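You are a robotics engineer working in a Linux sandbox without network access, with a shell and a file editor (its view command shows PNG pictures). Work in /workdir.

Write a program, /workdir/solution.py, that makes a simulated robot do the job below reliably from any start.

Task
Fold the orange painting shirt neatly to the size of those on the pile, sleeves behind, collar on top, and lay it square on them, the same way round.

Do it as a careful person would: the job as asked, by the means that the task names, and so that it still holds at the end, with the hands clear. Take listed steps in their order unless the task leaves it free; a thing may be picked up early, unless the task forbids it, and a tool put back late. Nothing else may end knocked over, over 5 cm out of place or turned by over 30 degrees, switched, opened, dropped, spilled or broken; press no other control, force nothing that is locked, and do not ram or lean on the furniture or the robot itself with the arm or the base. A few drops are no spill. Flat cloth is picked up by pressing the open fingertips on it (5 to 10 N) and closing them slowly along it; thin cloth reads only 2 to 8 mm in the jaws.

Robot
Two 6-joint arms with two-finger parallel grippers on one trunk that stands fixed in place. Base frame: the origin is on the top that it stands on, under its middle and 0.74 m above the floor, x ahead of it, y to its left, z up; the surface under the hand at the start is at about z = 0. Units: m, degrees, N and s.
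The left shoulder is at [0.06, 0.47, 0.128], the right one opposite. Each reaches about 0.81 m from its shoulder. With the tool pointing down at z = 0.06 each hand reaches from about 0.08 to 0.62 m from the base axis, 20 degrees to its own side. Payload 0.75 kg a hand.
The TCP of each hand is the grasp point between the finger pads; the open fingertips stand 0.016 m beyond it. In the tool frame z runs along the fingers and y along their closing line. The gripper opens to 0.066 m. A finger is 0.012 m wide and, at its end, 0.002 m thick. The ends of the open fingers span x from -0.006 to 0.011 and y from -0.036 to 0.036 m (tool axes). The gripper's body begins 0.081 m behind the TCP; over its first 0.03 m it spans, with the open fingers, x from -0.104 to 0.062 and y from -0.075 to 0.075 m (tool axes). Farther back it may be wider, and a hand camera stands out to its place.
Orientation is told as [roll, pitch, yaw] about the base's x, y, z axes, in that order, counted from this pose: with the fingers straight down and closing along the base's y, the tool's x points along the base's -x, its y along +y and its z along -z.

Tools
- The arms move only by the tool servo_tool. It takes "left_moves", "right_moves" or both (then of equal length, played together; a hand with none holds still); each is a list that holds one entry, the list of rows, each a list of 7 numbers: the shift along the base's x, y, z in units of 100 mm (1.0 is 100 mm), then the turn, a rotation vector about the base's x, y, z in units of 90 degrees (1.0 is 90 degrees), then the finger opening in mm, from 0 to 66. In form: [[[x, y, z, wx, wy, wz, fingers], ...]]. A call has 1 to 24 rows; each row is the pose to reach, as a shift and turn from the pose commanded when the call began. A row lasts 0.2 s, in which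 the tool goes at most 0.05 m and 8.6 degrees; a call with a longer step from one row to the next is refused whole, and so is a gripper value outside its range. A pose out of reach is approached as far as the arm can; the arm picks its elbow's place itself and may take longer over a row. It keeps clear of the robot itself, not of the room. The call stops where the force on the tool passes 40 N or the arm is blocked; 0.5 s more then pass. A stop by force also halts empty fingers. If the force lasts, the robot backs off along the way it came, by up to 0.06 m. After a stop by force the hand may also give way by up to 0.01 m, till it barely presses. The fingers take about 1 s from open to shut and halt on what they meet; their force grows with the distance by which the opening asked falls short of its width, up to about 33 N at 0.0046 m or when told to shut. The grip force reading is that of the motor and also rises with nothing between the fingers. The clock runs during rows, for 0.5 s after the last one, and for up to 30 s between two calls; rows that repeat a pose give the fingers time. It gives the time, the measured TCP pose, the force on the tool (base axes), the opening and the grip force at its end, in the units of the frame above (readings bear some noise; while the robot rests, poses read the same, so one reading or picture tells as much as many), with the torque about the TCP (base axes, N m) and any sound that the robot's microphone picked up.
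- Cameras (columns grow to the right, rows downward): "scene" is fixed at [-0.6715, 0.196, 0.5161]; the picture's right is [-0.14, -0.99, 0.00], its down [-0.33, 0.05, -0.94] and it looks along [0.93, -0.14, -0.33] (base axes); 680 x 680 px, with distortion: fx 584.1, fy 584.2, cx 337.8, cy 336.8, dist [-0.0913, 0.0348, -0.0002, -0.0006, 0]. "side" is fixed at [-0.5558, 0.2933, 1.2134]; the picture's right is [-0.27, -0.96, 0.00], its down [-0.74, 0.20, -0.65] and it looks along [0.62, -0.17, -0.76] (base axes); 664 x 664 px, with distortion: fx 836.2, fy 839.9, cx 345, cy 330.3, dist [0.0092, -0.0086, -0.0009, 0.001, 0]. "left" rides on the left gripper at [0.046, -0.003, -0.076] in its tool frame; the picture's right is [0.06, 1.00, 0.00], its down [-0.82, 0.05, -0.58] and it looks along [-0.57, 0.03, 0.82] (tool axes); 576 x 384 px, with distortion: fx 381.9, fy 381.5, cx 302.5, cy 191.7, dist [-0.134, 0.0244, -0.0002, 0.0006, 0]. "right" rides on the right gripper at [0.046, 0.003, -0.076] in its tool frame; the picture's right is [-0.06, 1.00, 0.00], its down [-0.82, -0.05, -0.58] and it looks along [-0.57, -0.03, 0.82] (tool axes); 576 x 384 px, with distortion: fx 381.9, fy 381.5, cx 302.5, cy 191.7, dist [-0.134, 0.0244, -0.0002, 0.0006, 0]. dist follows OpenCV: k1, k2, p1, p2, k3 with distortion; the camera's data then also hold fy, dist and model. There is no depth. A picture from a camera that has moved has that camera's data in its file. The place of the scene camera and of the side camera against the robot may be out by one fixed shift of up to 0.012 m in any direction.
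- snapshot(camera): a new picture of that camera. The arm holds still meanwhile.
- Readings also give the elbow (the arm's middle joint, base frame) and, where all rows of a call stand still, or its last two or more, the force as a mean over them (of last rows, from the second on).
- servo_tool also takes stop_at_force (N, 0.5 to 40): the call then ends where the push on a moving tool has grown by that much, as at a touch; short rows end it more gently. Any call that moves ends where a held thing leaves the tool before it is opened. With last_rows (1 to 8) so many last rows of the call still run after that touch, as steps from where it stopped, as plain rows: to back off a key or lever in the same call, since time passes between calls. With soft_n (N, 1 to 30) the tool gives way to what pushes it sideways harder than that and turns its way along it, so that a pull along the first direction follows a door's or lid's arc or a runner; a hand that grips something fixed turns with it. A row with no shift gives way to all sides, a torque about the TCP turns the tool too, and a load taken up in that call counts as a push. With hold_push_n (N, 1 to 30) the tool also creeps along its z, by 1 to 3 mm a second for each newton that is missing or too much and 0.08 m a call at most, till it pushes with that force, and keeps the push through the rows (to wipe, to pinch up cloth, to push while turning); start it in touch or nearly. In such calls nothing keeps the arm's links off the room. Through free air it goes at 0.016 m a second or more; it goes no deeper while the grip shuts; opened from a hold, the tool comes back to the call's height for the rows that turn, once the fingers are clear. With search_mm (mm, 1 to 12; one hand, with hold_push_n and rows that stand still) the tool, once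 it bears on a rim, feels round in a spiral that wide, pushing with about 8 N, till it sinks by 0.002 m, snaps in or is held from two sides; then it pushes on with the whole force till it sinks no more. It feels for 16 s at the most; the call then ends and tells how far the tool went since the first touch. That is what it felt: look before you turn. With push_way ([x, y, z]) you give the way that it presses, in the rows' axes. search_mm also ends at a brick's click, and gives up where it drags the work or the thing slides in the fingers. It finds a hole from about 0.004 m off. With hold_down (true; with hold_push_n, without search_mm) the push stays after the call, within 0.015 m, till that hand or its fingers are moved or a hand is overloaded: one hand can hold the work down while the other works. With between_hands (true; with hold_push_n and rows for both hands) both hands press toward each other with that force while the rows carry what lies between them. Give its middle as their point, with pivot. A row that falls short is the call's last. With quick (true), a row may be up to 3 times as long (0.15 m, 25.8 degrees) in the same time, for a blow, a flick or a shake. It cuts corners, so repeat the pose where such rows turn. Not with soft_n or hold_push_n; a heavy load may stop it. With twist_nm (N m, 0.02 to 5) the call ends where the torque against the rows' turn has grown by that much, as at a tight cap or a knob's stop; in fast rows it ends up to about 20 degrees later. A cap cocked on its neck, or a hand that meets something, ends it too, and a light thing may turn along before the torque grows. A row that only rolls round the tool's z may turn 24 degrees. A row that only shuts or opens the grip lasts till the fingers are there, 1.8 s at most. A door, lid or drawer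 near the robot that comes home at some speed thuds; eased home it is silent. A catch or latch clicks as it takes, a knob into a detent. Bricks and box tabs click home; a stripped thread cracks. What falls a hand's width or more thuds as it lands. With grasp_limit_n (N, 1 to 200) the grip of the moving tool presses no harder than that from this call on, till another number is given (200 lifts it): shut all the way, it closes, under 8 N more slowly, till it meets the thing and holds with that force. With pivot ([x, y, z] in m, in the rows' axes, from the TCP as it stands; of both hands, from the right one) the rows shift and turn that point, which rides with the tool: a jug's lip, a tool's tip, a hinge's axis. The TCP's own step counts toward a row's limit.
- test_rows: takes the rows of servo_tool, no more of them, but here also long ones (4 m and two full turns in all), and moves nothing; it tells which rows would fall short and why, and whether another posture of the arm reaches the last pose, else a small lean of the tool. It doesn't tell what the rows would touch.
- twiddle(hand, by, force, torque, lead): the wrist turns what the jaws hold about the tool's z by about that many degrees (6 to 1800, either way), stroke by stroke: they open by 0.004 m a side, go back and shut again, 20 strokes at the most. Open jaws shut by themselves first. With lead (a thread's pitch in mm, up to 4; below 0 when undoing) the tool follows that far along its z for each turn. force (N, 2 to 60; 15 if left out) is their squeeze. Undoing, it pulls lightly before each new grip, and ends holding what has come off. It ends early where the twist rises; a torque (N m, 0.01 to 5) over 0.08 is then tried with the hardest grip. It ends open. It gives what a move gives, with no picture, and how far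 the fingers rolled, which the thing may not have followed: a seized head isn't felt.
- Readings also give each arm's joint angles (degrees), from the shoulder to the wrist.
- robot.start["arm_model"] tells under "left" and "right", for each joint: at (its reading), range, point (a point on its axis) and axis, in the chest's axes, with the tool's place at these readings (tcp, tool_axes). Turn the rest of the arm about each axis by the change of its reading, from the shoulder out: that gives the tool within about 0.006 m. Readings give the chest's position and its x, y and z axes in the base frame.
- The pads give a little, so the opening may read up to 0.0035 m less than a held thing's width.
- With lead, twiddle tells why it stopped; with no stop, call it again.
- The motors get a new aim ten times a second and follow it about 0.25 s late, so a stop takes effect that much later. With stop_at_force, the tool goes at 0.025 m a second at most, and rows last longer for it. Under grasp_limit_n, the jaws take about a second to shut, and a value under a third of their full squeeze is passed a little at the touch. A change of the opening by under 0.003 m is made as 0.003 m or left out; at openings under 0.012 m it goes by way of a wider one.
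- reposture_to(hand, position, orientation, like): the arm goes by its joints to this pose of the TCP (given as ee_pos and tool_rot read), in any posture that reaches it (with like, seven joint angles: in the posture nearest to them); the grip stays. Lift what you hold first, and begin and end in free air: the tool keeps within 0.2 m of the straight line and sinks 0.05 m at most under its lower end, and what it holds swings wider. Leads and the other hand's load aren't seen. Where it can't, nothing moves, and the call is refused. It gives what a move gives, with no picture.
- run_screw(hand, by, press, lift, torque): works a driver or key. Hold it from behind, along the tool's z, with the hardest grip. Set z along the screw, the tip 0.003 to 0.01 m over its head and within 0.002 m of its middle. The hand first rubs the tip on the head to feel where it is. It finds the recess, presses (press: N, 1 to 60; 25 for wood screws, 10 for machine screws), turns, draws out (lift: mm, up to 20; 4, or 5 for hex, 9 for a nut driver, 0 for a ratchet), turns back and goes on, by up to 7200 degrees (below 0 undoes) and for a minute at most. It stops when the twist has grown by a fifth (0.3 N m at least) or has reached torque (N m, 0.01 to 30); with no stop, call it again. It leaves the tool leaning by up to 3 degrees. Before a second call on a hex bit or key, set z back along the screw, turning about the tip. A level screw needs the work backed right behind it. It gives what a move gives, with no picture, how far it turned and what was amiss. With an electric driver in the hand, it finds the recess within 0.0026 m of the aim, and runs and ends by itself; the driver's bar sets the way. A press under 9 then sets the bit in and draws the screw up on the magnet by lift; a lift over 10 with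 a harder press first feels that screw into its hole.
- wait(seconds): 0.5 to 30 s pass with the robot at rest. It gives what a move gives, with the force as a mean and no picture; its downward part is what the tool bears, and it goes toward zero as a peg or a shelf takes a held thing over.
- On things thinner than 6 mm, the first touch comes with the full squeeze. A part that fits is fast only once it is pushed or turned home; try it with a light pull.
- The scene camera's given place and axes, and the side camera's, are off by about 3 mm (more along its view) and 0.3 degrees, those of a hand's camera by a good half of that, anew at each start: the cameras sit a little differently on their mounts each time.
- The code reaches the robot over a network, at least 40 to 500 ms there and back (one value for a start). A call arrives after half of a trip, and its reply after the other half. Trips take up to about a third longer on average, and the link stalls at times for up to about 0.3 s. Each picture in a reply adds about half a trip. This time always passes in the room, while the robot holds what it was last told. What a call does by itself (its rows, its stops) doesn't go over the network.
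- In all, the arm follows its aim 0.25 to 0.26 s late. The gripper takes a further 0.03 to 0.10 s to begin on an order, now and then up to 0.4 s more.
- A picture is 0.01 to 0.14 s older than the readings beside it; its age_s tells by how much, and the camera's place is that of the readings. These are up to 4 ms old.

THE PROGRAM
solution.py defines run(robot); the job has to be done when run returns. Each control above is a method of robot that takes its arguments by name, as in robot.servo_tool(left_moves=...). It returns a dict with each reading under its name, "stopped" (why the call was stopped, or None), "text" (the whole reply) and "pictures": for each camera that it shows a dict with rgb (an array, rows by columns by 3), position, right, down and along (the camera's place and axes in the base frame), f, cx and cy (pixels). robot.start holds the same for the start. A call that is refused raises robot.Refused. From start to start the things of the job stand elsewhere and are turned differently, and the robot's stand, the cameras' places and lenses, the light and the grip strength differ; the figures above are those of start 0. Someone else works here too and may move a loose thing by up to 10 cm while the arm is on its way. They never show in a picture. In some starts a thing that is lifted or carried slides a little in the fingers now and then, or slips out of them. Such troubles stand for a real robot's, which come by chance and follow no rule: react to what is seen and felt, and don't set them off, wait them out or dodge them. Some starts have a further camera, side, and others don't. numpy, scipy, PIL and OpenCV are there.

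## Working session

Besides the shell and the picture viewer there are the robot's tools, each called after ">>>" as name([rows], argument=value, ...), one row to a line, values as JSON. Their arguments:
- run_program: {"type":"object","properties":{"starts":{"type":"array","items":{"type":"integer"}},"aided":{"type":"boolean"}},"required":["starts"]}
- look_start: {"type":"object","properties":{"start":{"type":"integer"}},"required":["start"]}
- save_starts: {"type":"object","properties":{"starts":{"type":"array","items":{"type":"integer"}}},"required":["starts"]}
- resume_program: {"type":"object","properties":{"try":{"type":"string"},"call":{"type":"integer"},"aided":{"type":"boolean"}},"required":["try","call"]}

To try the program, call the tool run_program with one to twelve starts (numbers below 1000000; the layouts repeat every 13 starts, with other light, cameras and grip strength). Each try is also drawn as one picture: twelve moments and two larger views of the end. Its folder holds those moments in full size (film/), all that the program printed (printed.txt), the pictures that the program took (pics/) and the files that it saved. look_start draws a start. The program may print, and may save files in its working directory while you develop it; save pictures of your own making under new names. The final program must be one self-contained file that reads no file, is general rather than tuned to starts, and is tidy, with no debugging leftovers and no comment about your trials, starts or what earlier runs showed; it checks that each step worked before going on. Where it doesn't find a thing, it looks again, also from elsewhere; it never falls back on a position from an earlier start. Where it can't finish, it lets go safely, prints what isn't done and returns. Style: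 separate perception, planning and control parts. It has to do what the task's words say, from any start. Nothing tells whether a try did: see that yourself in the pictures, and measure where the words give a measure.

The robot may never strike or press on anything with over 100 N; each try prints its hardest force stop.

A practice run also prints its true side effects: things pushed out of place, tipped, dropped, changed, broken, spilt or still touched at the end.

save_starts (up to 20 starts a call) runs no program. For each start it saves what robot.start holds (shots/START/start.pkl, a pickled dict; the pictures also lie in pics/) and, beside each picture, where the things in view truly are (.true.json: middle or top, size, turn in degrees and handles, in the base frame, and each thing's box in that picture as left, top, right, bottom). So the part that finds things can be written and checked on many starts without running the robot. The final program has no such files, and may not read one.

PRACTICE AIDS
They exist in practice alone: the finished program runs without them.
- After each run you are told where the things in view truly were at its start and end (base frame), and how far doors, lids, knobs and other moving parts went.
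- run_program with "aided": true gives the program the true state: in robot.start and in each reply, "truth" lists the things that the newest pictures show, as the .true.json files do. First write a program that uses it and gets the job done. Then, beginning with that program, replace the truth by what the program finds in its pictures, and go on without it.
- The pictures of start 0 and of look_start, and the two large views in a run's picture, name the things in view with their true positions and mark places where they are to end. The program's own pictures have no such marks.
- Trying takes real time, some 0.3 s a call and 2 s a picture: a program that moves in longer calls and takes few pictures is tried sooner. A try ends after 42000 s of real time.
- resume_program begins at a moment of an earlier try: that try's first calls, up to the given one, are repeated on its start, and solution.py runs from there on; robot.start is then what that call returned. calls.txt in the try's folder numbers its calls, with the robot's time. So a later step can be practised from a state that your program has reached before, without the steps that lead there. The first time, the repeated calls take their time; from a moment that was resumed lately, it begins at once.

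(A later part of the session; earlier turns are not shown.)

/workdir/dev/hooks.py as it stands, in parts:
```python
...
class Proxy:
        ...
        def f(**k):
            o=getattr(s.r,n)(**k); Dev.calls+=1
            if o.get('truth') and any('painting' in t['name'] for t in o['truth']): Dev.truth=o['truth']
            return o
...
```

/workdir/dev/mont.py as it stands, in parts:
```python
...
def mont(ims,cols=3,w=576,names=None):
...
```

```bash
cd /workdir && for k in 0 1 2 3 4 5; do echo "=== $k"; grep -E '^(VAR|BENCH|LIE|MOVE|held|LETGO|halfw|TOP|TRANSFER)' runs/007_start$k/log.txt | cut -c1-190 | tr '\n' '~' | sed 's/~held/ held/g; s/~VAR/ /g' | tr '~' '\n' | head -32; done
```

```text
=== 0
VAR bite 0.02  slant 0  iron 0  sweep 0.08  half x38  tr ('foldx', 'fold')
BENCH -0.05 0.646 (np.float64(-0.25), np.float64(0.646)) left [ 0.2416 -0.1531] 7.733492728996485 0.034904262201281545 0.04149999999999992 0.1985 {'left': array([ 1.1, -0.1,  0.2, -4. , -0.3
LIE rec misfit 30.4 lack 235 [0.1776 0.346 ] 320 strain [-0.011 -0.011 -0.001] folds 1 print 0
MOVE drawing_out 0.17 45 from [[0.308, 0.207, 0.0]] to [[0.3, 0.5, 0.012]] () held True
LIE rec misfit 15.4 lack 92 [-0.0787  0.5805] 318 strain [-0.008  0.001 -0.006] folds 1 print 0
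MOVE stretching 0.26 27 from [[0.308, 0.519, 0.0], [0.155, 0.18, 0.0]] to [[0.613, 0.261, 0.012], [0.427, -0.061, 0.012]] () held False
MOVE stretching 0.26 27 from [[0.308, 0.519, 0.0], [0.155, 0.18, 0.0]] to [[0.613, 0.261, 0.012], [0.427, -0.061, 0.012]] (0.003,) held True
LIE rec misfit 18.5 lack 50 [0.63  0.315] 201 strain [-0.005 -0.002 -0.008] folds 1 print 0
MOVE drawing_out 0.25 45 from [[0.439, -0.065, 0.0]] to [[0.3, 0.5, 0.012]] () held True
LIE rec misfit 23.7 lack 159 [-0.1111  0.5141] -399 strain [ 0.005 -0.004 -0.009] folds 1 print 0
MOVE stretching 0.2 33 from [[0.305, 0.525, 0.0], [0.147, 0.149, 0.0]] to [[0.322, 0.416, 0.012], [0.118, 0.064, 0.012]] () held True
LIE rec misfit 11.9 lack 30 [0.2271 0.4476] 274 strain [-0.007 -0.012  0.021] folds 1 print 0
MOVE drawing_out 0.19 42 from [[0.115, 0.063, 0.0]] to [[0.3, 0.5, 0.012]] () held True
LIE rec misfit 19.6 lack 36 [0.208  0.1509] 58 strain [ 0.009 -0.005 -0.009] folds 1 print 0
MOVE stretching 0.21 33 from [[0.307, 0.53, 0.0], [0.1, 0.177, 0.0]] to [[0.322, 0.417, 0.012], [0.118, 0.063, 0.012]] () held True
LIE rec misfit 13.3 lack 40 [0.0109 0.1653] 385 strain [-0.017 -0.01  -0.039] folds 1 print 0
MOVE drawing_out 0.17 42 from [[0.112, 0.056, 0.0]] to [[0.3, 0.5, 0.012]] ()
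LETGO <run_path>.Trouble: a move was cut short (stopped in row 6 (left hand): the held thing left the tool; the commanded pose is now the measured one)
LIE rec misfit 13.2 lack 36 [0.0111 0.1632] 385 strain [-0.013 -0.01  -0.032] folds 1 print 0
MOVE stretching 0.24 27 from [[0.368, 0.392, 0.0], [0.115, 0.055, 0.0]] to [[0.605, 0.342, 0.012], [0.395, -0.022, 0.012]] ()
LETGO <run_path>.Trouble: a move was cut short (stopped in row 6 (right hand): the held thing left the tool; the commanded pose is now the measured one)
LIE rec misfit 12.9 lack 28 [0.0102 0.1628] 385 strain [-0.007 -0.011 -0.03 ] folds 1 print 0
MOVE stretching 0.24 28 from [[0.374, 0.39, 0.0], [0.113, 0.057, 0.0]] to [[0.606, 0.343, 0.012], [0.394, -0.023, 0.012]] () held True
LIE rec misfit 8.3 lack 13 [0.311  0.0777] 34 strain [-0.013 -0.006 -0.014] folds 1 print 0
MOVE spreading 0.69 45 from [[0.446, 0.455, 0.0], [0.238, 0.197, 0.0]] to [[-0.013, 0.263, 0.012], [0.11, -0.045, 0.012]] () held True
LIE rec misfit 5.9 lack 17 [ 0.2319 -0.077 ] -271 strain [-0.009 -0.005  0.035] folds 1 print 0
MOVE spreading 0.58 49 from [[-0.0, 0.259, 0.0], [0.112, -0.04, 0.0]] to [[-0.018, 0.269, 0.012], [0.127, -0.016, 0.012]] () held True
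LIE rec misfit 5.3 lack 12 [ 0.2567 -0.0465] 95 strain [-0.013 -0.007  0.053] folds 1 print 0
LIE flat misfit 6.8 lack 24 [ 0.2536 -0.0446] 95 strain [-0.018 -0.009  0.044] folds 0 print 0
=== 1
VAR bite 0.03  slant 0.2  iron 0.03  sweep 0.08  half a36  tr ('fold2', 'side')
BENCH -0.10700000000000001 0.582 (np.float64(-0.30700000000000005), np.float64(0.582)) left [ 0.13   -0.2644] -9.203593500424832 0.03581047437079299 0.04199999999999992 0.1995 {'left': array
LIE rec misfit 30.9 lack 289 [-0.2012 -0.0136] -1 strain [-0.006 -0.006 -0.012] folds 1 print 0
MOVE drawing_out 0.17 43 from [[0.212, 0.045, 0.0]] to [[0.3, 0.5, 0.012]] () held True
LIE rec misfit 21.9 lack 84 [0.1564 0.2354] 459 strain [-0.001 -0.001 -0.04 ] folds 1 print 0
MOVE stretching 0.12 32 from [[0.303, 0.513, 0.0], [0.139, 0.181, 0.0]] to [[0.48, 0.185, 0.012], [0.48, -0.185, 0.012]] () held True
LIE rec misfit 20.1 lack 85 [ 0.6227 -0.1814] 135 strain [-0.014 -0.005  0.011] folds 1 print 0
MOVE drawing_out 0.2 47 from [[0.476, 0.189, 0.0]] to [[0.3, 0.5, 0.012]] () held True
LIE rec misfit 26.4 lack 87 [0.257  0.1234] 68 strain [ 0.013 -0.015  0.013] folds 1 print 0
MOVE stretching 0.26 32 from [[0.308, 0.508, 0.0], [0.205, 0.086, 0.0]] to [[0.52, 0.237, 0.012], [0.52, -0.197, 0.012]] () held True
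LIE rec misfit 19.6 lack 83 [ 0.4485 -0.1777] 71 strain [-0.015 -0.023  0.011] folds 1 print 0
MOVE drawing_out 0.29 48 from [[0.5, 0.233, 0.0]] to [[0.3, 0.5, 0.012]] () held True
LIE rec misfit 22.5 lack 93 [0.4319 0.4349] 238 strain [-0.011 -0.012  0.001] folds 1 print 0
MOVE stretching 0.26 32 from [[0.312, 0.502, 0.0], [0.222, 0.081, 0.0]] to [[0.52, 0.236, 0.012], [0.52, -0.196, 0.012]] () held True
LIE rec misfit 17.7 lack 53 [ 0.4666 -0.1835] 71 strain [-0.018 -0.023 -0.023] folds 1 print 0
MOVE drawing_out 0.33 48 from [[0.513, 0.231, 0.0]] to [[0.3, 0.5, 0.012]] () held True
LIE rec misfit 25.5 lack 192 [0.0624 0.4572] 320 strain [-0.008 -0.01  -0.008] folds 1 print 0
MOVE stretching 0.15 32 from [[0.295, 0.501, 0.0], [0.167, 0.072, 0.0]] to [[0.471, 0.242, 0.012], [0.529, -0.202, 0.012]] () held True
LIE rec misfit 20.0 lack 106 [ 0.4059 -0.163 ] 70 strain [-0.017 -0.019  0.014] folds 1 print 0
MOVE drawing_out 0.17 47 from [[0.464, 0.239, 0.0]] to [[0.3, 0.5, 0.012]] () held True
LIE rec misfit 21.6 lack 157 [0.213  0.0609] 53 strain [ 0.    -0.007  0.025] folds 1 print 0
MOVE stretching 0.15 32 from [[0.3, 0.502, 0.0], [0.197, 0.067, 0.0]] to [[0.471, 0.242, 0.012], [0.529, -0.202, 0.012]] () held True
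LIE rec misfit 19.7 lack 100 [ 0.4138 -0.165 ] 69 strain [-0.017 -0.017  0.004] folds 1 print 0
MOVE drawing_out 0.17 47 from [[0.464, 0.232, 0.0]] to [[0.3, 0.5, 0.012]] () held True
LIE rec misfit 20.9 lack 160 [-0.0932  0.3261] 358 strain [-0.011  0.002 -0.001] folds 1 print 0
=== 2
VAR bite 0.03  slant 0.2  iron 0.03  sweep 0.04  half a36  tr ('collar2', 'fold')
BENCH -0.24000000000000002 0.45099999999999996 (np.float64(-0.24000000000000002), np.float64(0.701)) right [0.2108 0.2483] 168.1245577381818 0.03710880045226557 0.04399999999999992 0.196 {'l
LIE rec misfit 29.8 lack 236 [ 0.1721 -0.3702] -237 strain [-0.011 -0.01   0.004] folds 1 print 0
MOVE drawing_out 0.18 43 from [[0.084, -0.202, 0.0]] to [[0.3, -0.5, 0.012]] () held True
LIE rec misfit 17.2 lack 63 [ 0.3003 -0.5469] 140 strain [-0.013 -0.002  0.011] folds 1 print 0
MOVE stretching 0.05 35 from [[0.285, -0.532, 0.0], [0.203, -0.167, 0.0]] to [[0.291, -0.281, 0.012], [0.389, 0.081, 0.012]] () held True
LIE rec misfit 16.4 lack 42 [ 0.5397 -0.2402] 149 strain [-0.009 -0.006 -0.004] folds 1 print 0
MOVE drawing_out 0.22 45 from [[0.39, 0.078, 0.0]] to [[0.3, -0.5, 0.012]] () held True
LIE rec misfit 18.6 lack 136 [ 0.1768 -0.6001] 117 strain [-0.005  0.002 -0.031] folds 1 print 0
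MOVE stretching 0.05 35 from [[0.294, -0.517, 0.0], [0.162, -0.138, 0.0]] to [[0.22, -0.314, 0.012], [0.42, 0.034, 0.012]] () held True
LIE rec misfit 14.5 lack 51 [ 0.3649 -0.3375] 114 strain [-0.005 -0.009  0.015] folds 1 print 120
MOVE drawing_out 0.21 45 from [[0.422, 0.043, 0.0]] to [[0.3, -0.5, 0.012]] () held True
LIE rec misfit 18.9 lack 139 [ 0.0361 -0.2516] 349 strain [-0.006 -0.009  0.003] folds 1 print 113
MOVE stretching 0.05 34 from [[0.299, -0.529, 0.0], [0.054, -0.127, 0.0]] to [[0.25, -0.357, 0.012], [0.43, 0.077, 0.012]] () held True
LIE rec misfit 5.7 lack 29 [ 0.508 -0.039] -160 strain [ 0.001 -0.002  0.017] folds 1 print 0
MOVE spreading 1.59 46 from [[0.157, 0.069, 0.0], [0.427, 0.084, 0.0]] to [[-0.012, -0.176, 0.012], [0.089, 0.075, 0.012]] () held True
LIE rec misfit 13.2 lack 28 [0.2201 0.1181] 268 strain [-0.007 -0.014  0.031] folds 1 print 0
MOVE drawing_out 0.18 42 from [[0.082, 0.088, 0.0]] to [[0.3, -0.5, 0.012]] () held True
LIE rec misfit 22.6 lack 105 [ 0.0637 -0.1329] 288 strain [ 0.002 -0.001 -0.042] folds 1 print 0
MOVE stretching 0.04 35 from [[0.278, -0.527, 0.0], [0.17, -0.099, 0.0]] to [[0.21, -0.331, 0.012], [0.43, 0.051, 0.012]] () held True
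LIE rec misfit 25.3 lack 253 [-0.0413  0.0323] 349 strain [-0.006  0.003  0.022] folds 1 print 0
=== 3
VAR bite 0.02  slant 0  iron 0.03  sweep 0.04  half a36  tr ('fold', 'foldx')
BENCH -0.048 0.646 (np.float64(-0.248), np.float64(0.646)) left [ 0.2905 -0.2978] 27.311784771099006 0.03607794814365622 0.03999999999999992 0.195 {'left': array([-1.2, -0.3,  0.2,  3.7, -0.
LIE rec misfit 30.3 lack 245 [0.2036 0.2113] 308 strain [-0.01  -0.009  0.01 ] folds 1 print 0
MOVE drawing_out 0.18 43 from [[0.301, 0.058, 0.0]] to [[0.3, 0.5, 0.012]] () held True
LIE rec misfit 15.4 lack 103 [-0.1049  0.5348] -390 strain [-0.006  0.001  0.011] folds 1 print 0
MOVE stretching 0.08 32 from [[0.306, 0.518, 0.0], [0.152, 0.184, 0.0]] to [[0.504, 0.203, 0.012], [0.456, -0.163, 0.012]] () held True
LIE rec misfit 19.1 lack 142 [ 0.3083 -0.1502] 458 strain [-0.005 -0.008  0.005] folds 1 print 0
MOVE drawing_out 0.19 48 from [[0.504, 0.213, 0.0]] to [[0.3, 0.5, 0.012]] () held True
LIE rec misfit 16.3 lack 25 [-0.1114  0.4958] 339 strain [-0.011 -0.003  0.027] folds 1 print 0
MOVE stretching 0.14 32 from [[0.304, 0.533, 0.0], [0.072, 0.182, 0.0]] to [[0.574, 0.223, 0.012], [0.466, -0.183, 0.012]] () held True
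LIE rec misfit 16.7 lack 76 [ 0.3596 -0.1061] 44 strain [-0.022 -0.004 -0.023] folds 1 print 0
MOVE drawing_out 0.26 48 from [[0.574, 0.23, 0.0]] to [[0.3, 0.5, 0.012]] ()
LETGO <run_path>.Trouble: a move was cut short (stopped in row 17 (left hand): the force on the tool passed its limit at 70 N (the readings are from after the stop); the commanded pose is no
LIE rec misfit 14.6 lack 99 [0.2417 0.1762] 85 strain [-0.005 -0.007 -0.022] folds 1 print 0
MOVE stretching 0.07 32 from [[0.27, 0.506, 0.0], [0.132, 0.186, 0.0]] to [[0.483, 0.193, 0.012], [0.437, -0.153, 0.012]] () held True
LIE rec misfit 25.9 lack 214 [ 0.2997 -0.161 ] 93 strain [-0.011 -0.005  0.006] folds 1 print 0
MOVE drawing_out 0.29 45 from [[0.435, -0.149, 0.0]] to [[0.3, 0.5, 0.012]] () held True
LIE rec misfit 18.2 lack 57 [0.2498 0.2131] 59 strain [-0.003 -0.006  0.014] folds 1 print 0
MOVE drawing_out 0.17 44 from [[0.246, 0.223, 0.0]] to [[0.3, 0.5, 0.012]] () held True
LIE rec misfit 21.9 lack 92 [0.329  0.1159] 99 strain [ 0.006 -0.018 -0.007] folds 1 print 0
MOVE stretching 0.12 30 from [[0.306, 0.532, 0.0], [0.192, 0.11, 0.0]] to [[0.584, 0.242, 0.012], [0.416, -0.162, 0.012]] () held True
LIE rec misfit 5.9 lack 15 [ 0.5316 -0.126 ] 118 strain [-0.003 -0.005  0.057] folds 1 print 762
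=== 4
VAR bite 0.03  slant 0.2  iron 0  sweep 0.04  half x40  tr ('fold', 'side')
BENCH -0.049 0.644 (np.float64(-0.249), np.float64(0.644)) left [ 0.2775 -0.2412] -27.23187610630144 0.03618298273180432 0.04599999999999992 0.185 {'left': array([ 0.1, -0.3,  0. ,  0.7, -0.
LIE rec misfit 30.1 lack 244 [0.3152 0.2286] 274 strain [-0.011 -0.01   0.009] folds 1 print 0
MOVE drawing_out 0.17 43 from [[0.309, 0.043, 0.0]] to [[0.3, 0.5, 0.012]] () held True
LIE rec misfit 18.9 lack 39 [0.2527 0.1671] 72 strain [ 0.003 -0.008 -0.011] folds 1 print 0
MOVE stretching 0.13 30 from [[0.307, 0.532, 0.0], [0.141, 0.155, 0.0]] to [[0.573, 0.219, 0.012], [0.467, -0.179, 0.012]] () held True
LIE rec misfit 17.8 lack 61 [ 0.6195 -0.1949] 117 strain [-0.018 -0.008  0.013] folds 1 print 0
MOVE drawing_out 0.24 48 from [[0.572, 0.228, 0.0]] to [[0.3, 0.5, 0.012]] ()
LETGO <run_path>.Trouble: a move was cut short (stopped in row 5 (left hand): the held thing left the tool; the commanded pose is now the measured one)
LIE rec misfit 19.2 lack 62 [ 0.6187 -0.1967] 117 strain [-0.018 -0.007  0.015] folds 1 print 0
MOVE stretching 0.33 32 from [[0.572, 0.226, 0.0], [0.472, -0.185, 0.0]] to [[0.575, 0.224, 0.012], [0.465, -0.184, 0.012]] () held True
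LIE rec misfit 16.7 lack 107 [ 0.3474 -0.1029] 44 strain [-0.022 -0.002 -0.033] folds 1 print 0
MOVE drawing_out 0.23 48 from [[0.565, 0.233, 0.0]] to [[0.3, 0.5, 0.012]] ()
LETGO <run_path>.Trouble: a move was cut short (stopped in row 5 (left hand): the held thing left the tool; the commanded pose is now the measured one)
LIE rec misfit 18.3 lack 109 [ 0.3461 -0.1026] 44 strain [-0.022 -0.003 -0.037] folds 1 print 0
MOVE stretching 0.26 32 from [[0.562, 0.231, 0.0], [0.467, -0.177, 0.0]] to [[0.574, 0.222, 0.012], [0.466, -0.182, 0.012]] () held True
LIE rec misfit 15.7 lack 110 [ 0.3523 -0.11  ] 44 strain [-0.015 -0.005 -0.015] folds 1 print 0
MOVE drawing_out 0.23 48 from [[0.58, 0.228, 0.0]] to [[0.3, 0.5, 0.012]] ()
LETGO <run_path>.Trouble: a move was cut short (stopped in row 6 (left hand): the held thing left the tool; the commanded pose is now the measured one)
LIE rec misfit 14.9 lack 109 [ 0.3509 -0.1106] 44 strain [-0.016 -0.005 -0.007] folds 1 print 0
MOVE stretching 0.38 32 from [[0.577, 0.235, 0.0], [0.465, -0.191, 0.0]] to [[0.577, 0.253, 0.012], [0.463, -0.173, 0.012]] () held True
LIE rec misfit 15.3 lack 108 [ 0.3554 -0.0966] 45 strain [-0.018 -0.005 -0.013] folds 1 print 0
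MOVE drawing_out 0.22 48 from [[0.571, 0.254, 0.0]] to [[0.3, 0.5, 0.012]] ()
LETGO <run_path>.Trouble: a move was cut short (stopped in row 6 (left hand): the held thing left the tool; the commanded pose is now the measured one)
LIE rec misfit 15.5 lack 102 [ 0.3537 -0.0984] 44 strain [-0.017 -0.003 -0.014] folds 1 print 0
MOVE stretching 0.33 32 from [[0.57, 0.258, 0.0], [0.469, -0.176, 0.0]] to [[0.578, 0.255, 0.012], [0.462, -0.175, 0.012]] () held True
LIE rec misfit 14.6 lack 106 [ 0.3553 -0.0993] 45 strain [-0.019 -0.004 -0.013] folds 1 print 0
MOVE drawing_out 0.22 48 from [[0.57, 0.253, 0.0]] to [[0.3, 0.5, 0.012]] () held True
LIE rec misfit 19.3 lack 110 [-0.1507  0.4416] -374 strain [ 0.003 -0.001 -0.007] folds 1 print 0
MOVE stretching 0.1 30 from [[0.308, 0.524, 0.0], [0.158, 0.158, 0.0]] to [[0.551, 0.211, 0.012], [0.449, -0.171, 0.012]] ()
LETGO <run_path>.Trouble: a move was cut short (stopped in row 6 (left hand): the held thing left the tool; the commanded pose is now the measured one)
=== 5
VAR bite 0.02  slant 0  iron 0.03  sweep 0.08  half a60  tr ('side', 'fold')
BENCH -0.258 0.401 (np.float64(-0.458), np.float64(0.651)) right [0.1515 0.2489] -144.1303209913967 0.03626974487011807 0.03999999999999992 0.19675 {'left': array([-0.1, -0. ,  0. , -1.5,  1
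LIE rec misfit 28.9 lack 266 [0.5028 0.0508] 188 strain [-0.004 -0.006 -0.002] folds 1 print 0
MOVE drawing_out 0.18 42 from [[0.097, -0.077, 0.0]] to [[0.3, -0.5, 0.012]] () held True
LIE rec misfit 16.5 lack 59 [ 0.2205 -0.5998] 69 strain [-0.005 -0.001  0.008] folds 1 print 73
MOVE stretching 0.07 35 from [[0.289, -0.532, 0.0], [0.149, -0.199, 0.0]] to [[0.211, -0.307, 0.012], [0.349, 0.027, 0.012]] ()
LETGO <run_path>.Trouble: a move was cut short (stopped in row 5 (right hand): the held thing left the tool; the commanded pose is now the measured one)
LIE rec misfit 17.0 lack 60 [ 0.2228 -0.6006] 69 strain [-0.005 -0.003  0.012] folds 1 print 77
MOVE stretching 0.07 35 from [[0.291, -0.533, 0.0], [0.14, -0.202, 0.0]] to [[0.211, -0.308, 0.012], [0.349, 0.028, 0.012]] () held True
LIE rec misfit 15.2 lack 47 [ 0.1448 -0.3429] 55 strain [-0.02  -0.003 -0.047] folds 1 print 198
MOVE drawing_out 0.19 43 from [[0.351, 0.031, 0.0]] to [[0.3, -0.5, 0.012]] () held True
LIE rec misfit 23.2 lack 75 [ 0.0501 -0.1592] 292 strain [-0.001 -0.006 -0.023] folds 1 print 0
MOVE stretching 0.04 35 from [[0.296, -0.523, 0.0], [0.122, -0.125, 0.0]] to [[0.244, -0.35, 0.012], [0.356, 0.07, 0.012]] () held True
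LIE rec misfit 18.0 lack 45 [0.3348 0.054 ] 220 strain [-0.004 -0.008  0.001] folds 1 print 0
MOVE drawing_out 0.16 45 from [[0.25, -0.359, 0.0]] to [[0.3, -0.5, 0.012]] ()
LETGO <run_path>.Trouble: a move was cut short (stopped in row 6 (right hand): the force on the tool passed its limit at 40 N (the readings are from after the stop); the commanded pose is no
LIE rec misfit 18.3 lack 40 [ 0.5621 -0.0352] -168 strain [-0.006 -0.003 -0.001] folds 1 print 0
MOVE stretching 0.02 32 from [[0.249, -0.359, 0.0], [0.191, 0.121, 0.0]] to [[0.257, -0.394, 0.012], [0.383, 0.074, 0.012]] () held True
LIE rec misfit 5.0 lack 22 [ 0.3989 -0.3247] 123 strain [-0.014 -0.001 -0.012] folds 1 print 654
MOVE drawing_out 0.19 43 from [[0.221, 0.055, 0.0]] to [[0.3, -0.5, 0.012]] () held True
LIE rec misfit 19.0 lack 48 [ 0.5481 -0.2208] 209 strain [-0.009 -0.005 -0.013] folds 1 print 0
MOVE stretching 0.06 35 from [[0.295, -0.532, 0.0], [0.152, -0.181, 0.0]] to [[0.251, -0.303, 0.012], [0.349, 0.063, 0.012]] () held True
LIE rec misfit 21.4 lack 91 [ 0.2767 -0.3343] 80 strain [-0.02  -0.009  0.002] folds 1 print 0
MOVE drawing_out 0.18 45 from [[0.261, -0.311, 0.0]] to [[0.3, -0.5, 0.012]] () held True
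LIE rec misfit 22.0 lack 142 [-0.0921 -0.3734] 7 strain [-0.011 -0.007 -0.018] folds 1 print 146
MOVE stretching 0.03 35 from [[0.314, -0.505, 0.0], [0.2, -0.103, 0.0]] to [[0.22, -0.353, 0.012], [0.38, 0.033, 0.012]] () held False
MOVE stretching 0.03 35 from [[0.314, -0.505, 0.0], [0.2, -0.103, 0.0]] to [[0.22, -0.353, 0.012], [0.38, 0.033, 0.012]] (0.003,)
LETGO <run_path>.Trouble: a move was cut short (stopped in row 4 (right hand): the force on the tool passed its limit at 40 N (the readings are from after the stop); the commanded pose is no
LIE rec misfit 21.1 lack 162 [-0.0954 -0.3701] 6 strain [-0.007 -0.007 -0.018] folds 1 print 191
```

```bash
cd /workdir && cat dev/mont.py; ls runs/007_start0; for k in 0 1 2 3 4 5 6 7 9 10 11 12; do echo $k $(ls runs/007_start$k/*.jpg | wc -l); done
```

```text
import sys,cv2,numpy as np
def mont(ims,cols=3,w=576,names=None):
    l=[]
    for i,a in enumerate(ims):
        a=cv2.resize(a,(w,int(a.shape[0]*w/a.shape[1])),interpolation=cv2.INTER_AREA if w<a.shape[1] else cv2.INTER_CUBIC)
        if names: cv2.putText(a,names[i],(3,14),0,.5,(0,0,0),3);cv2.putText(a,names[i],(3,14),0,.5,(0,255,255),1)
        l.append(a)
    rows=[]
    for i in range(0,len(l),cols):
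        r=l[i:i+cols];h=max(a.shape[0] for a in r)
        r=[np.pad(a,((0,h-a.shape[0]),(0,0),(0,0))) for a in r]+[np.zeros((h,w,3),np.uint8)]*(cols-len(r))
        rows.append(np.hstack(r))
    return np.vstack(rows)
if __name__=='__main__':
    fs=sys.argv[3:]
    cv2.imwrite('/workdir/v/a.png',mont([cv2.imread(f) for f in fs],int(sys.argv[1]),int(sys.argv[2]),[f.split('/')[-1] for f in fs]))
calls.txt
d
film
film.png
log.txt
m042_rec.jpg
m051_rec.jpg
m064_rec.jpg
m072_rec.jpg
m080_rec.jpg
m089_rec.jpg
m097_rec.jpg
m106_rec.jpg
m118_rec.jpg
m126_rec.jpg
m137_rec.jpg
m148_flat.jpg
m148_rec.jpg
pics
printed.txt
solution.py
0 13
1 12
2 10
3 10
4 12
5 12
6 10
7 9
9 11
10 11
11 12
12 12
```

```bash
cd /workdir && cat > dev/seq.py <<'E'
import sys,glob,cv2,numpy as np
sys.path.insert(0,'/workdir/dev')
from mont import mont
run=int(sys.argv[1]); cols=int(sys.argv[2]); w=int(sys.argv[3]); out=[]
for k in sys.argv[4:]:
    fs=sorted(glob.glob(f'/workdir/runs/{run:03d}_start{k}/m*.jpg'))
    if fs: out.append(mont([cv2.imread(f) for f in fs],cols,w,[k+':'+f.split('/')[-1][1:-4] for f in fs]))
cv2.imwrite('/workdir/v/a.png',np.vstack(out))
E
python3 dev/seq.py 7 7 280 0 1 2 && cp v/a.png v/b.png && python3 dev/seq.py 7 6 320 3 4 5
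```

```text
(no output)
```

View /workdir/v/b.png

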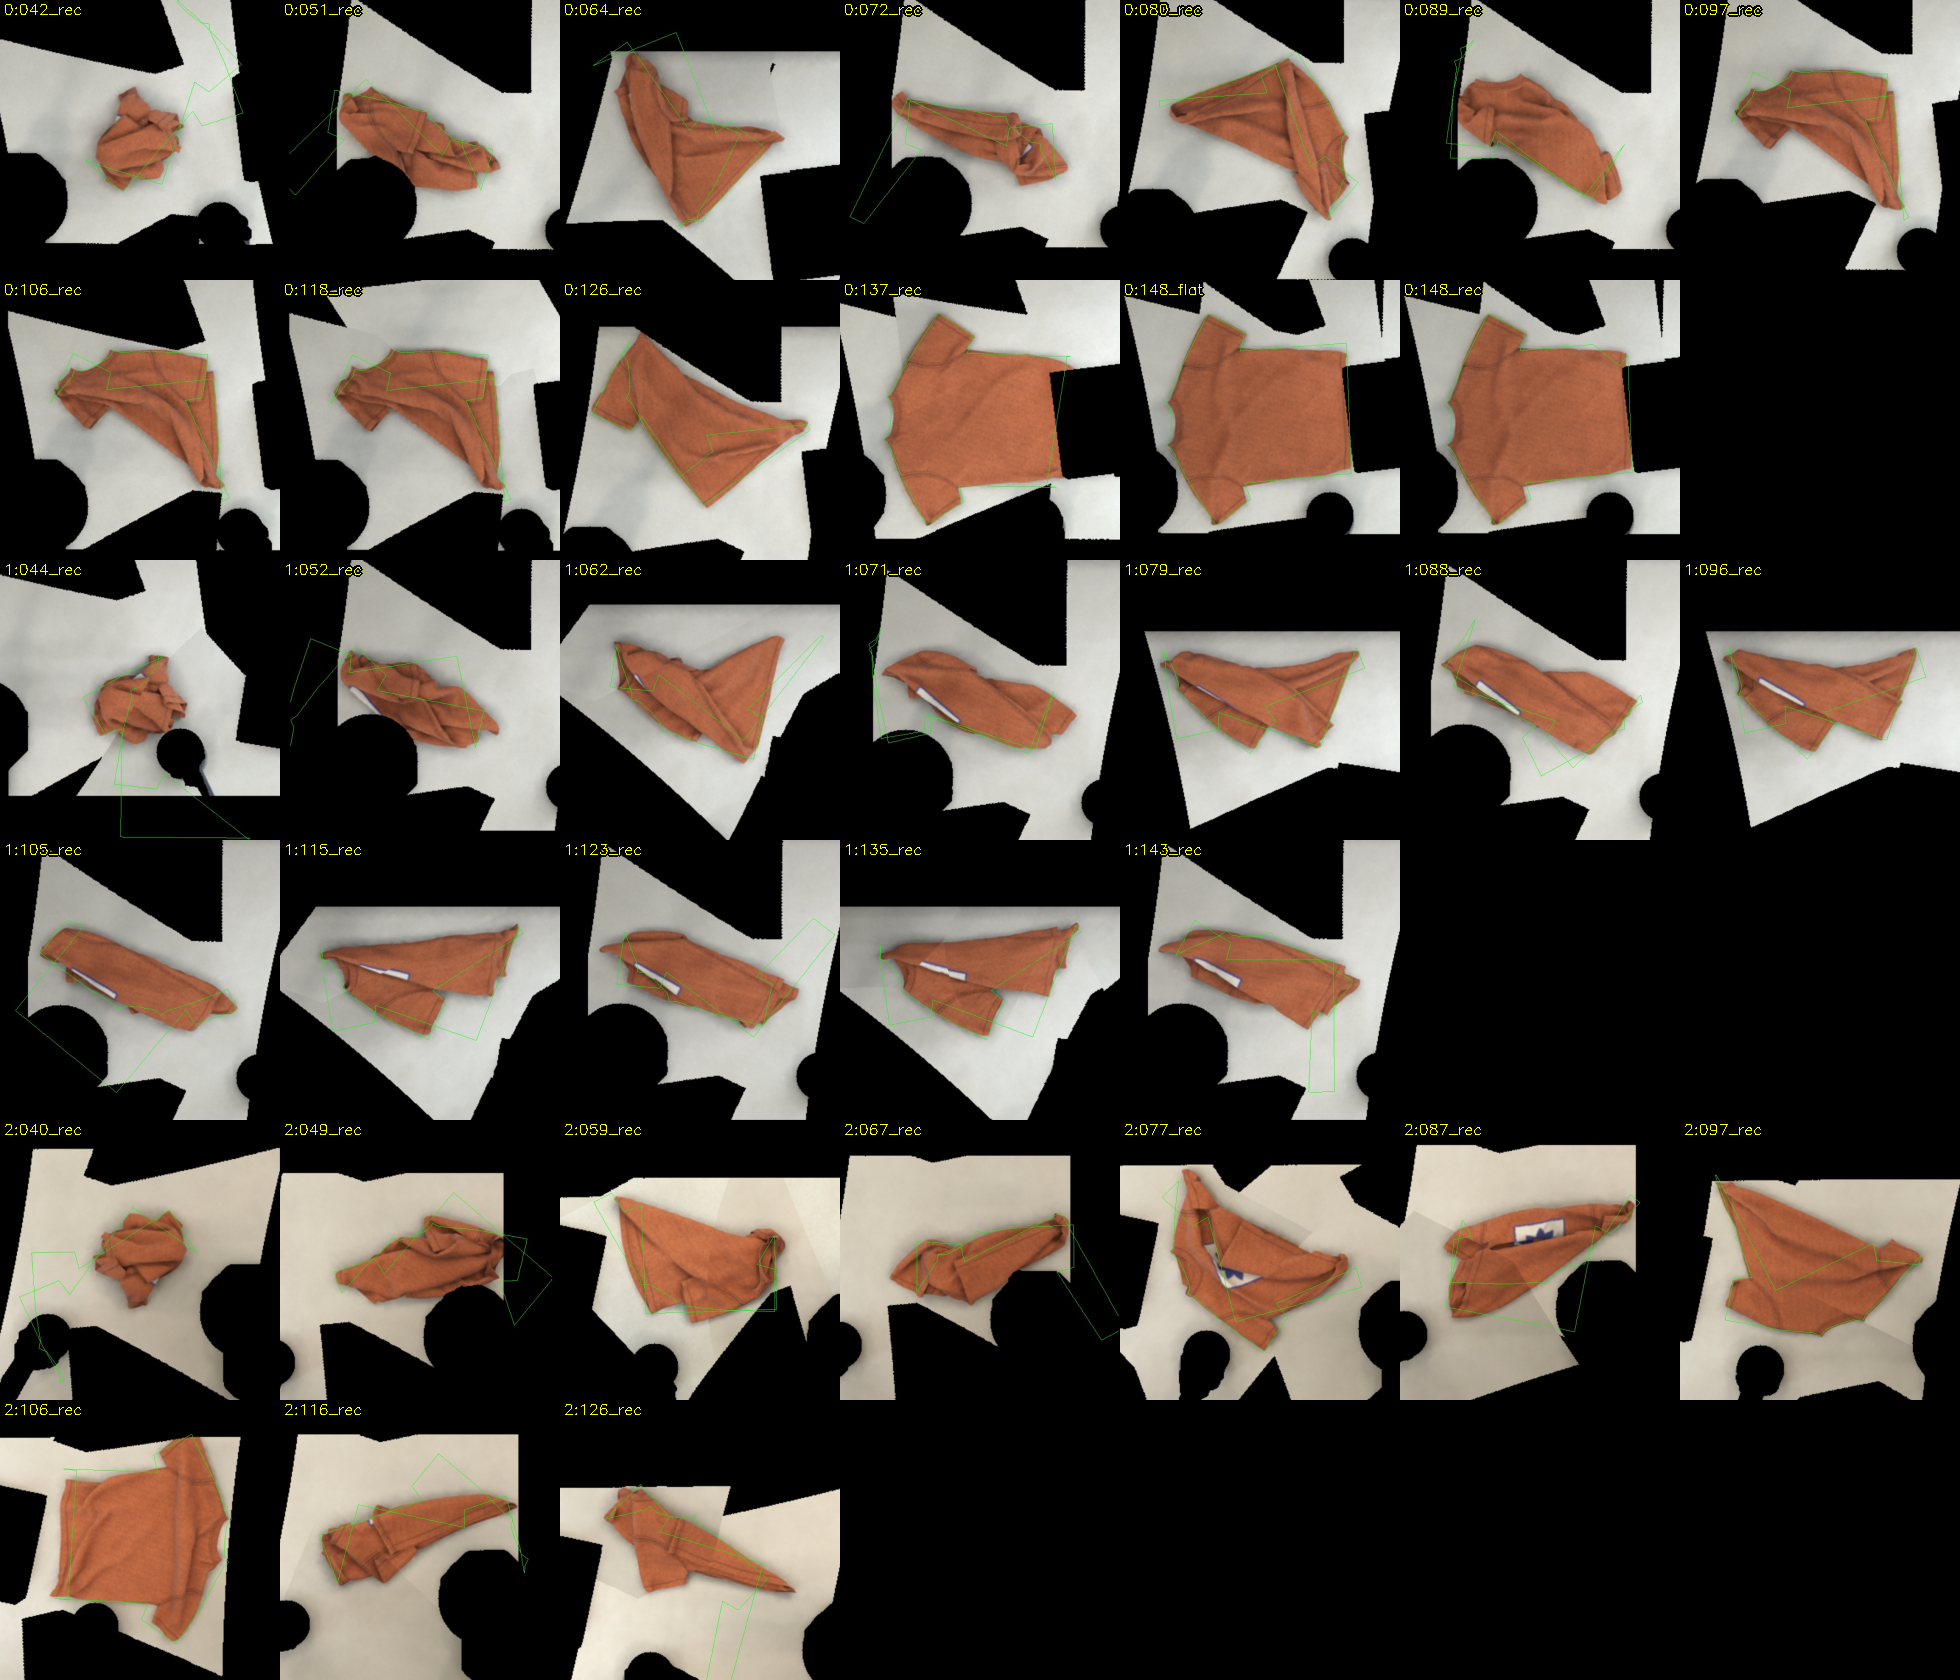

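View /workdir/v/a.png

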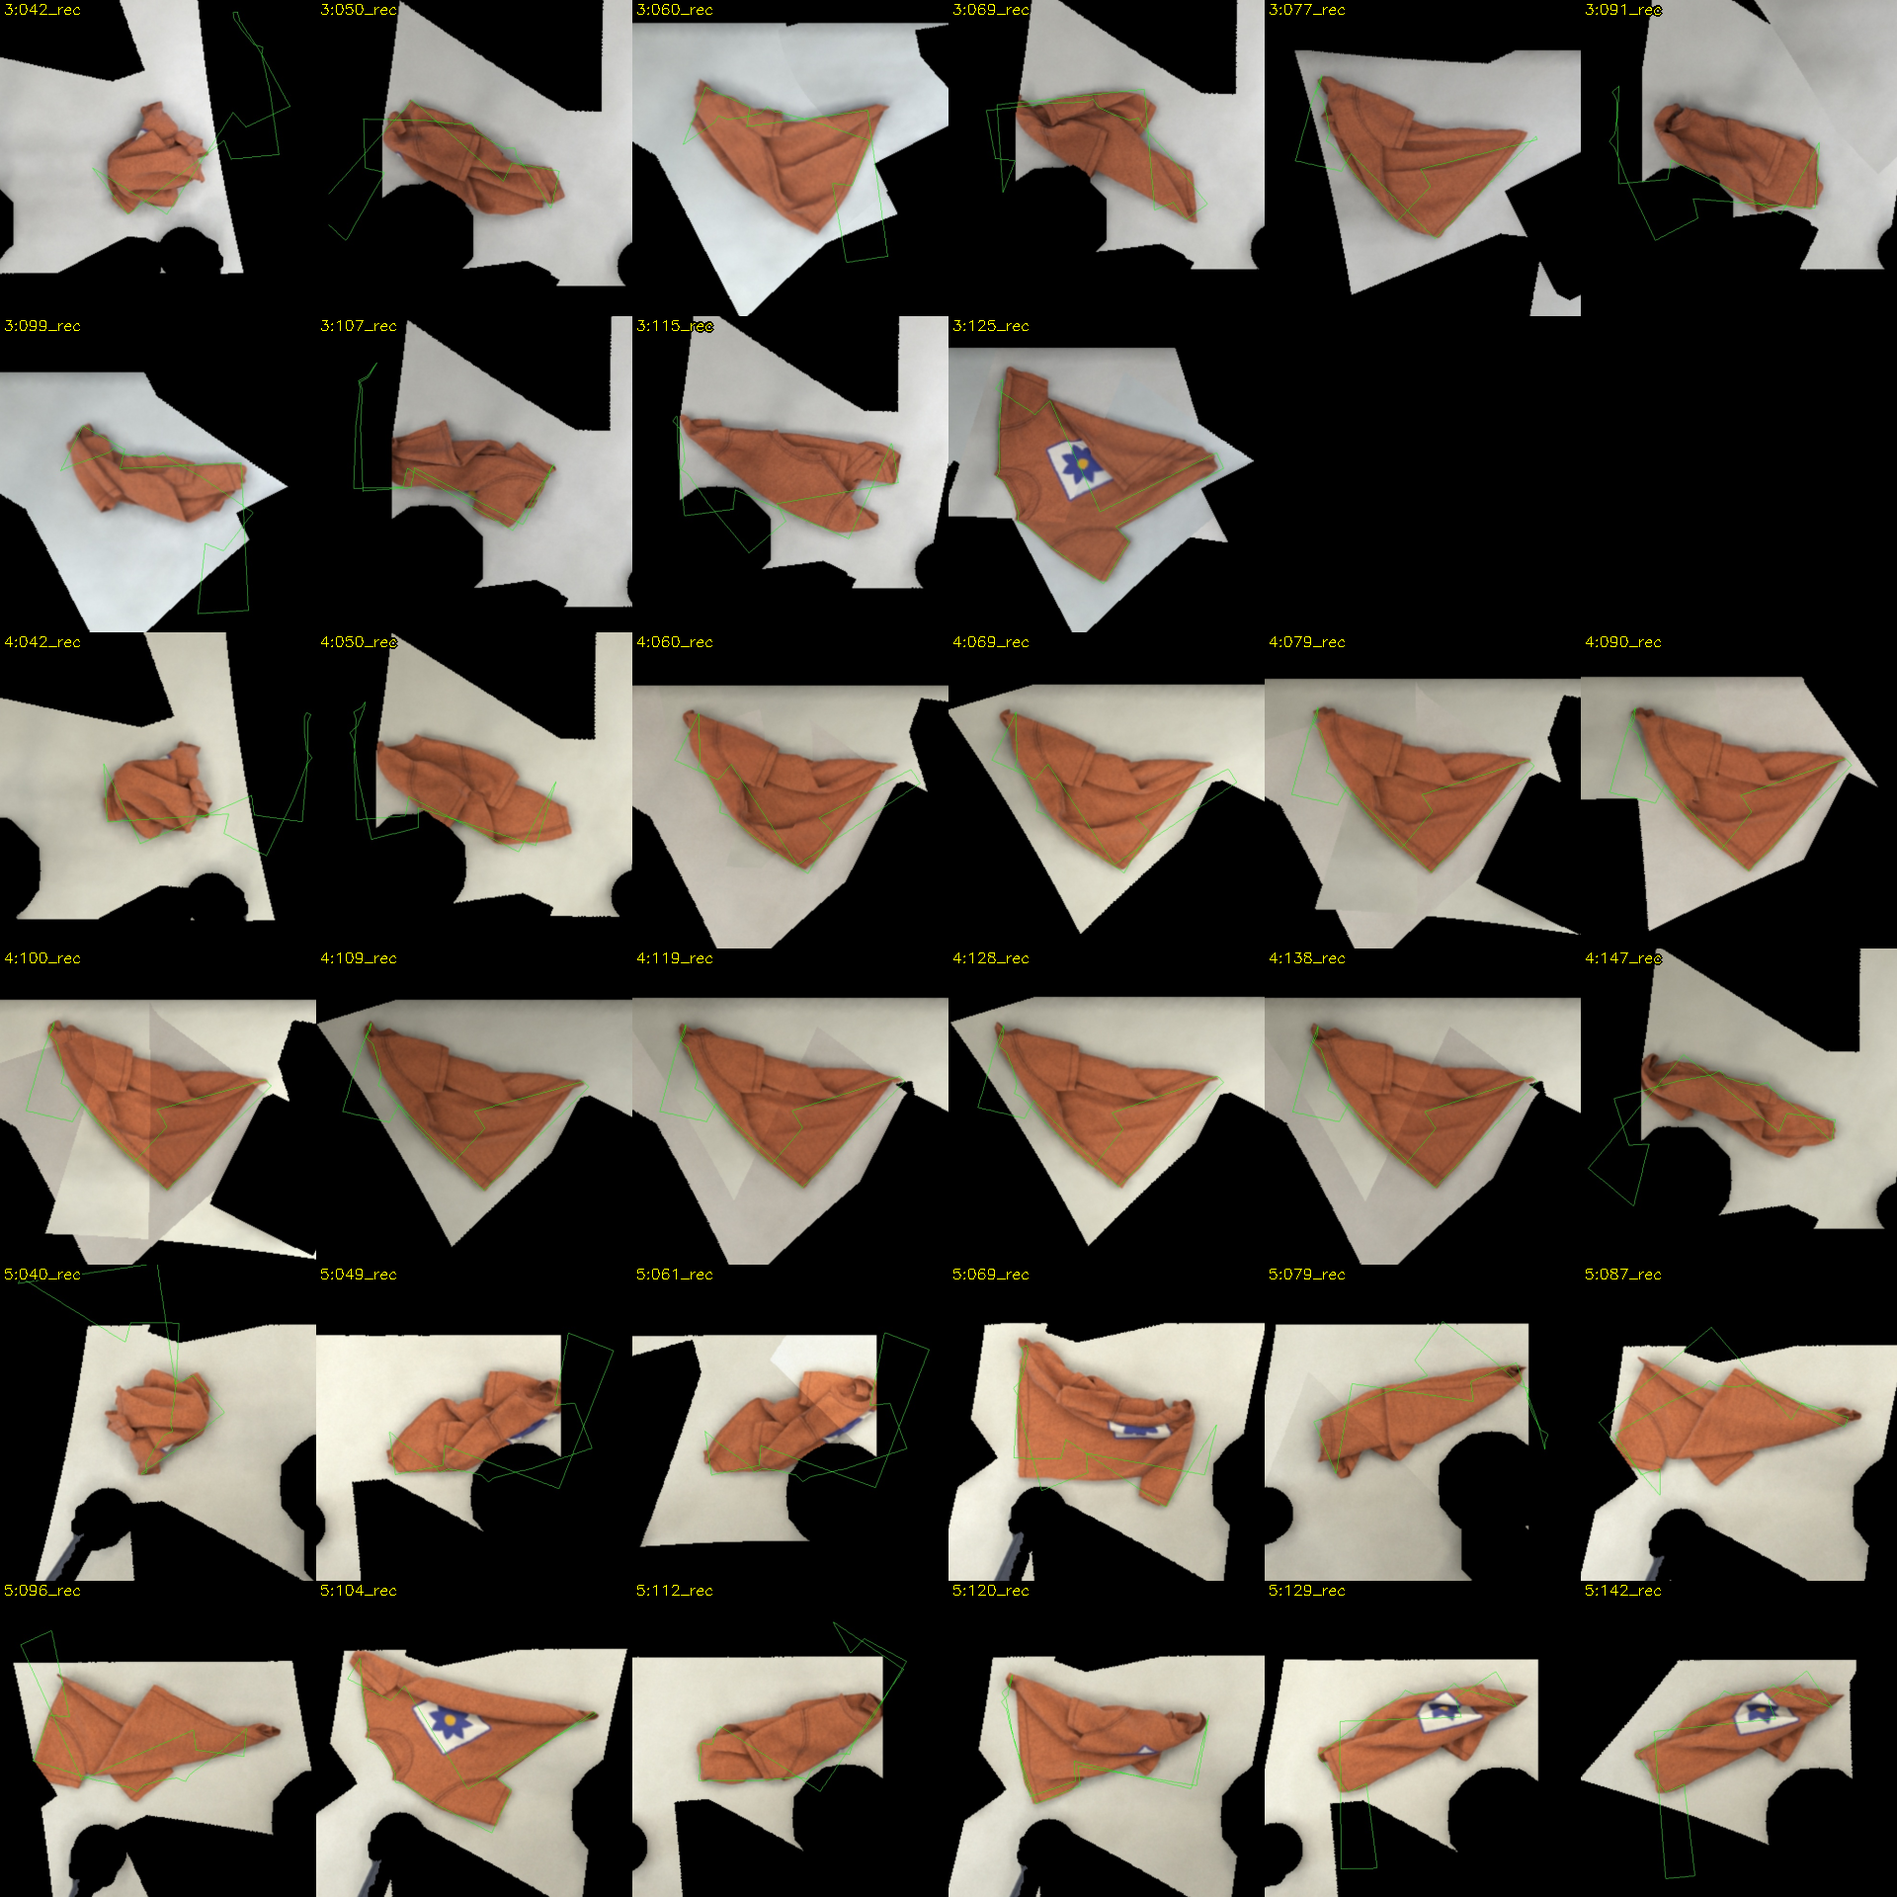

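```bash
cd /workdir && python3 dev/seq.py 7 6 320 6 7 9 && cp v/a.png v/b.png && python3 dev/seq.py 7 6 320 10 11 12
```

```text
(no output)
```

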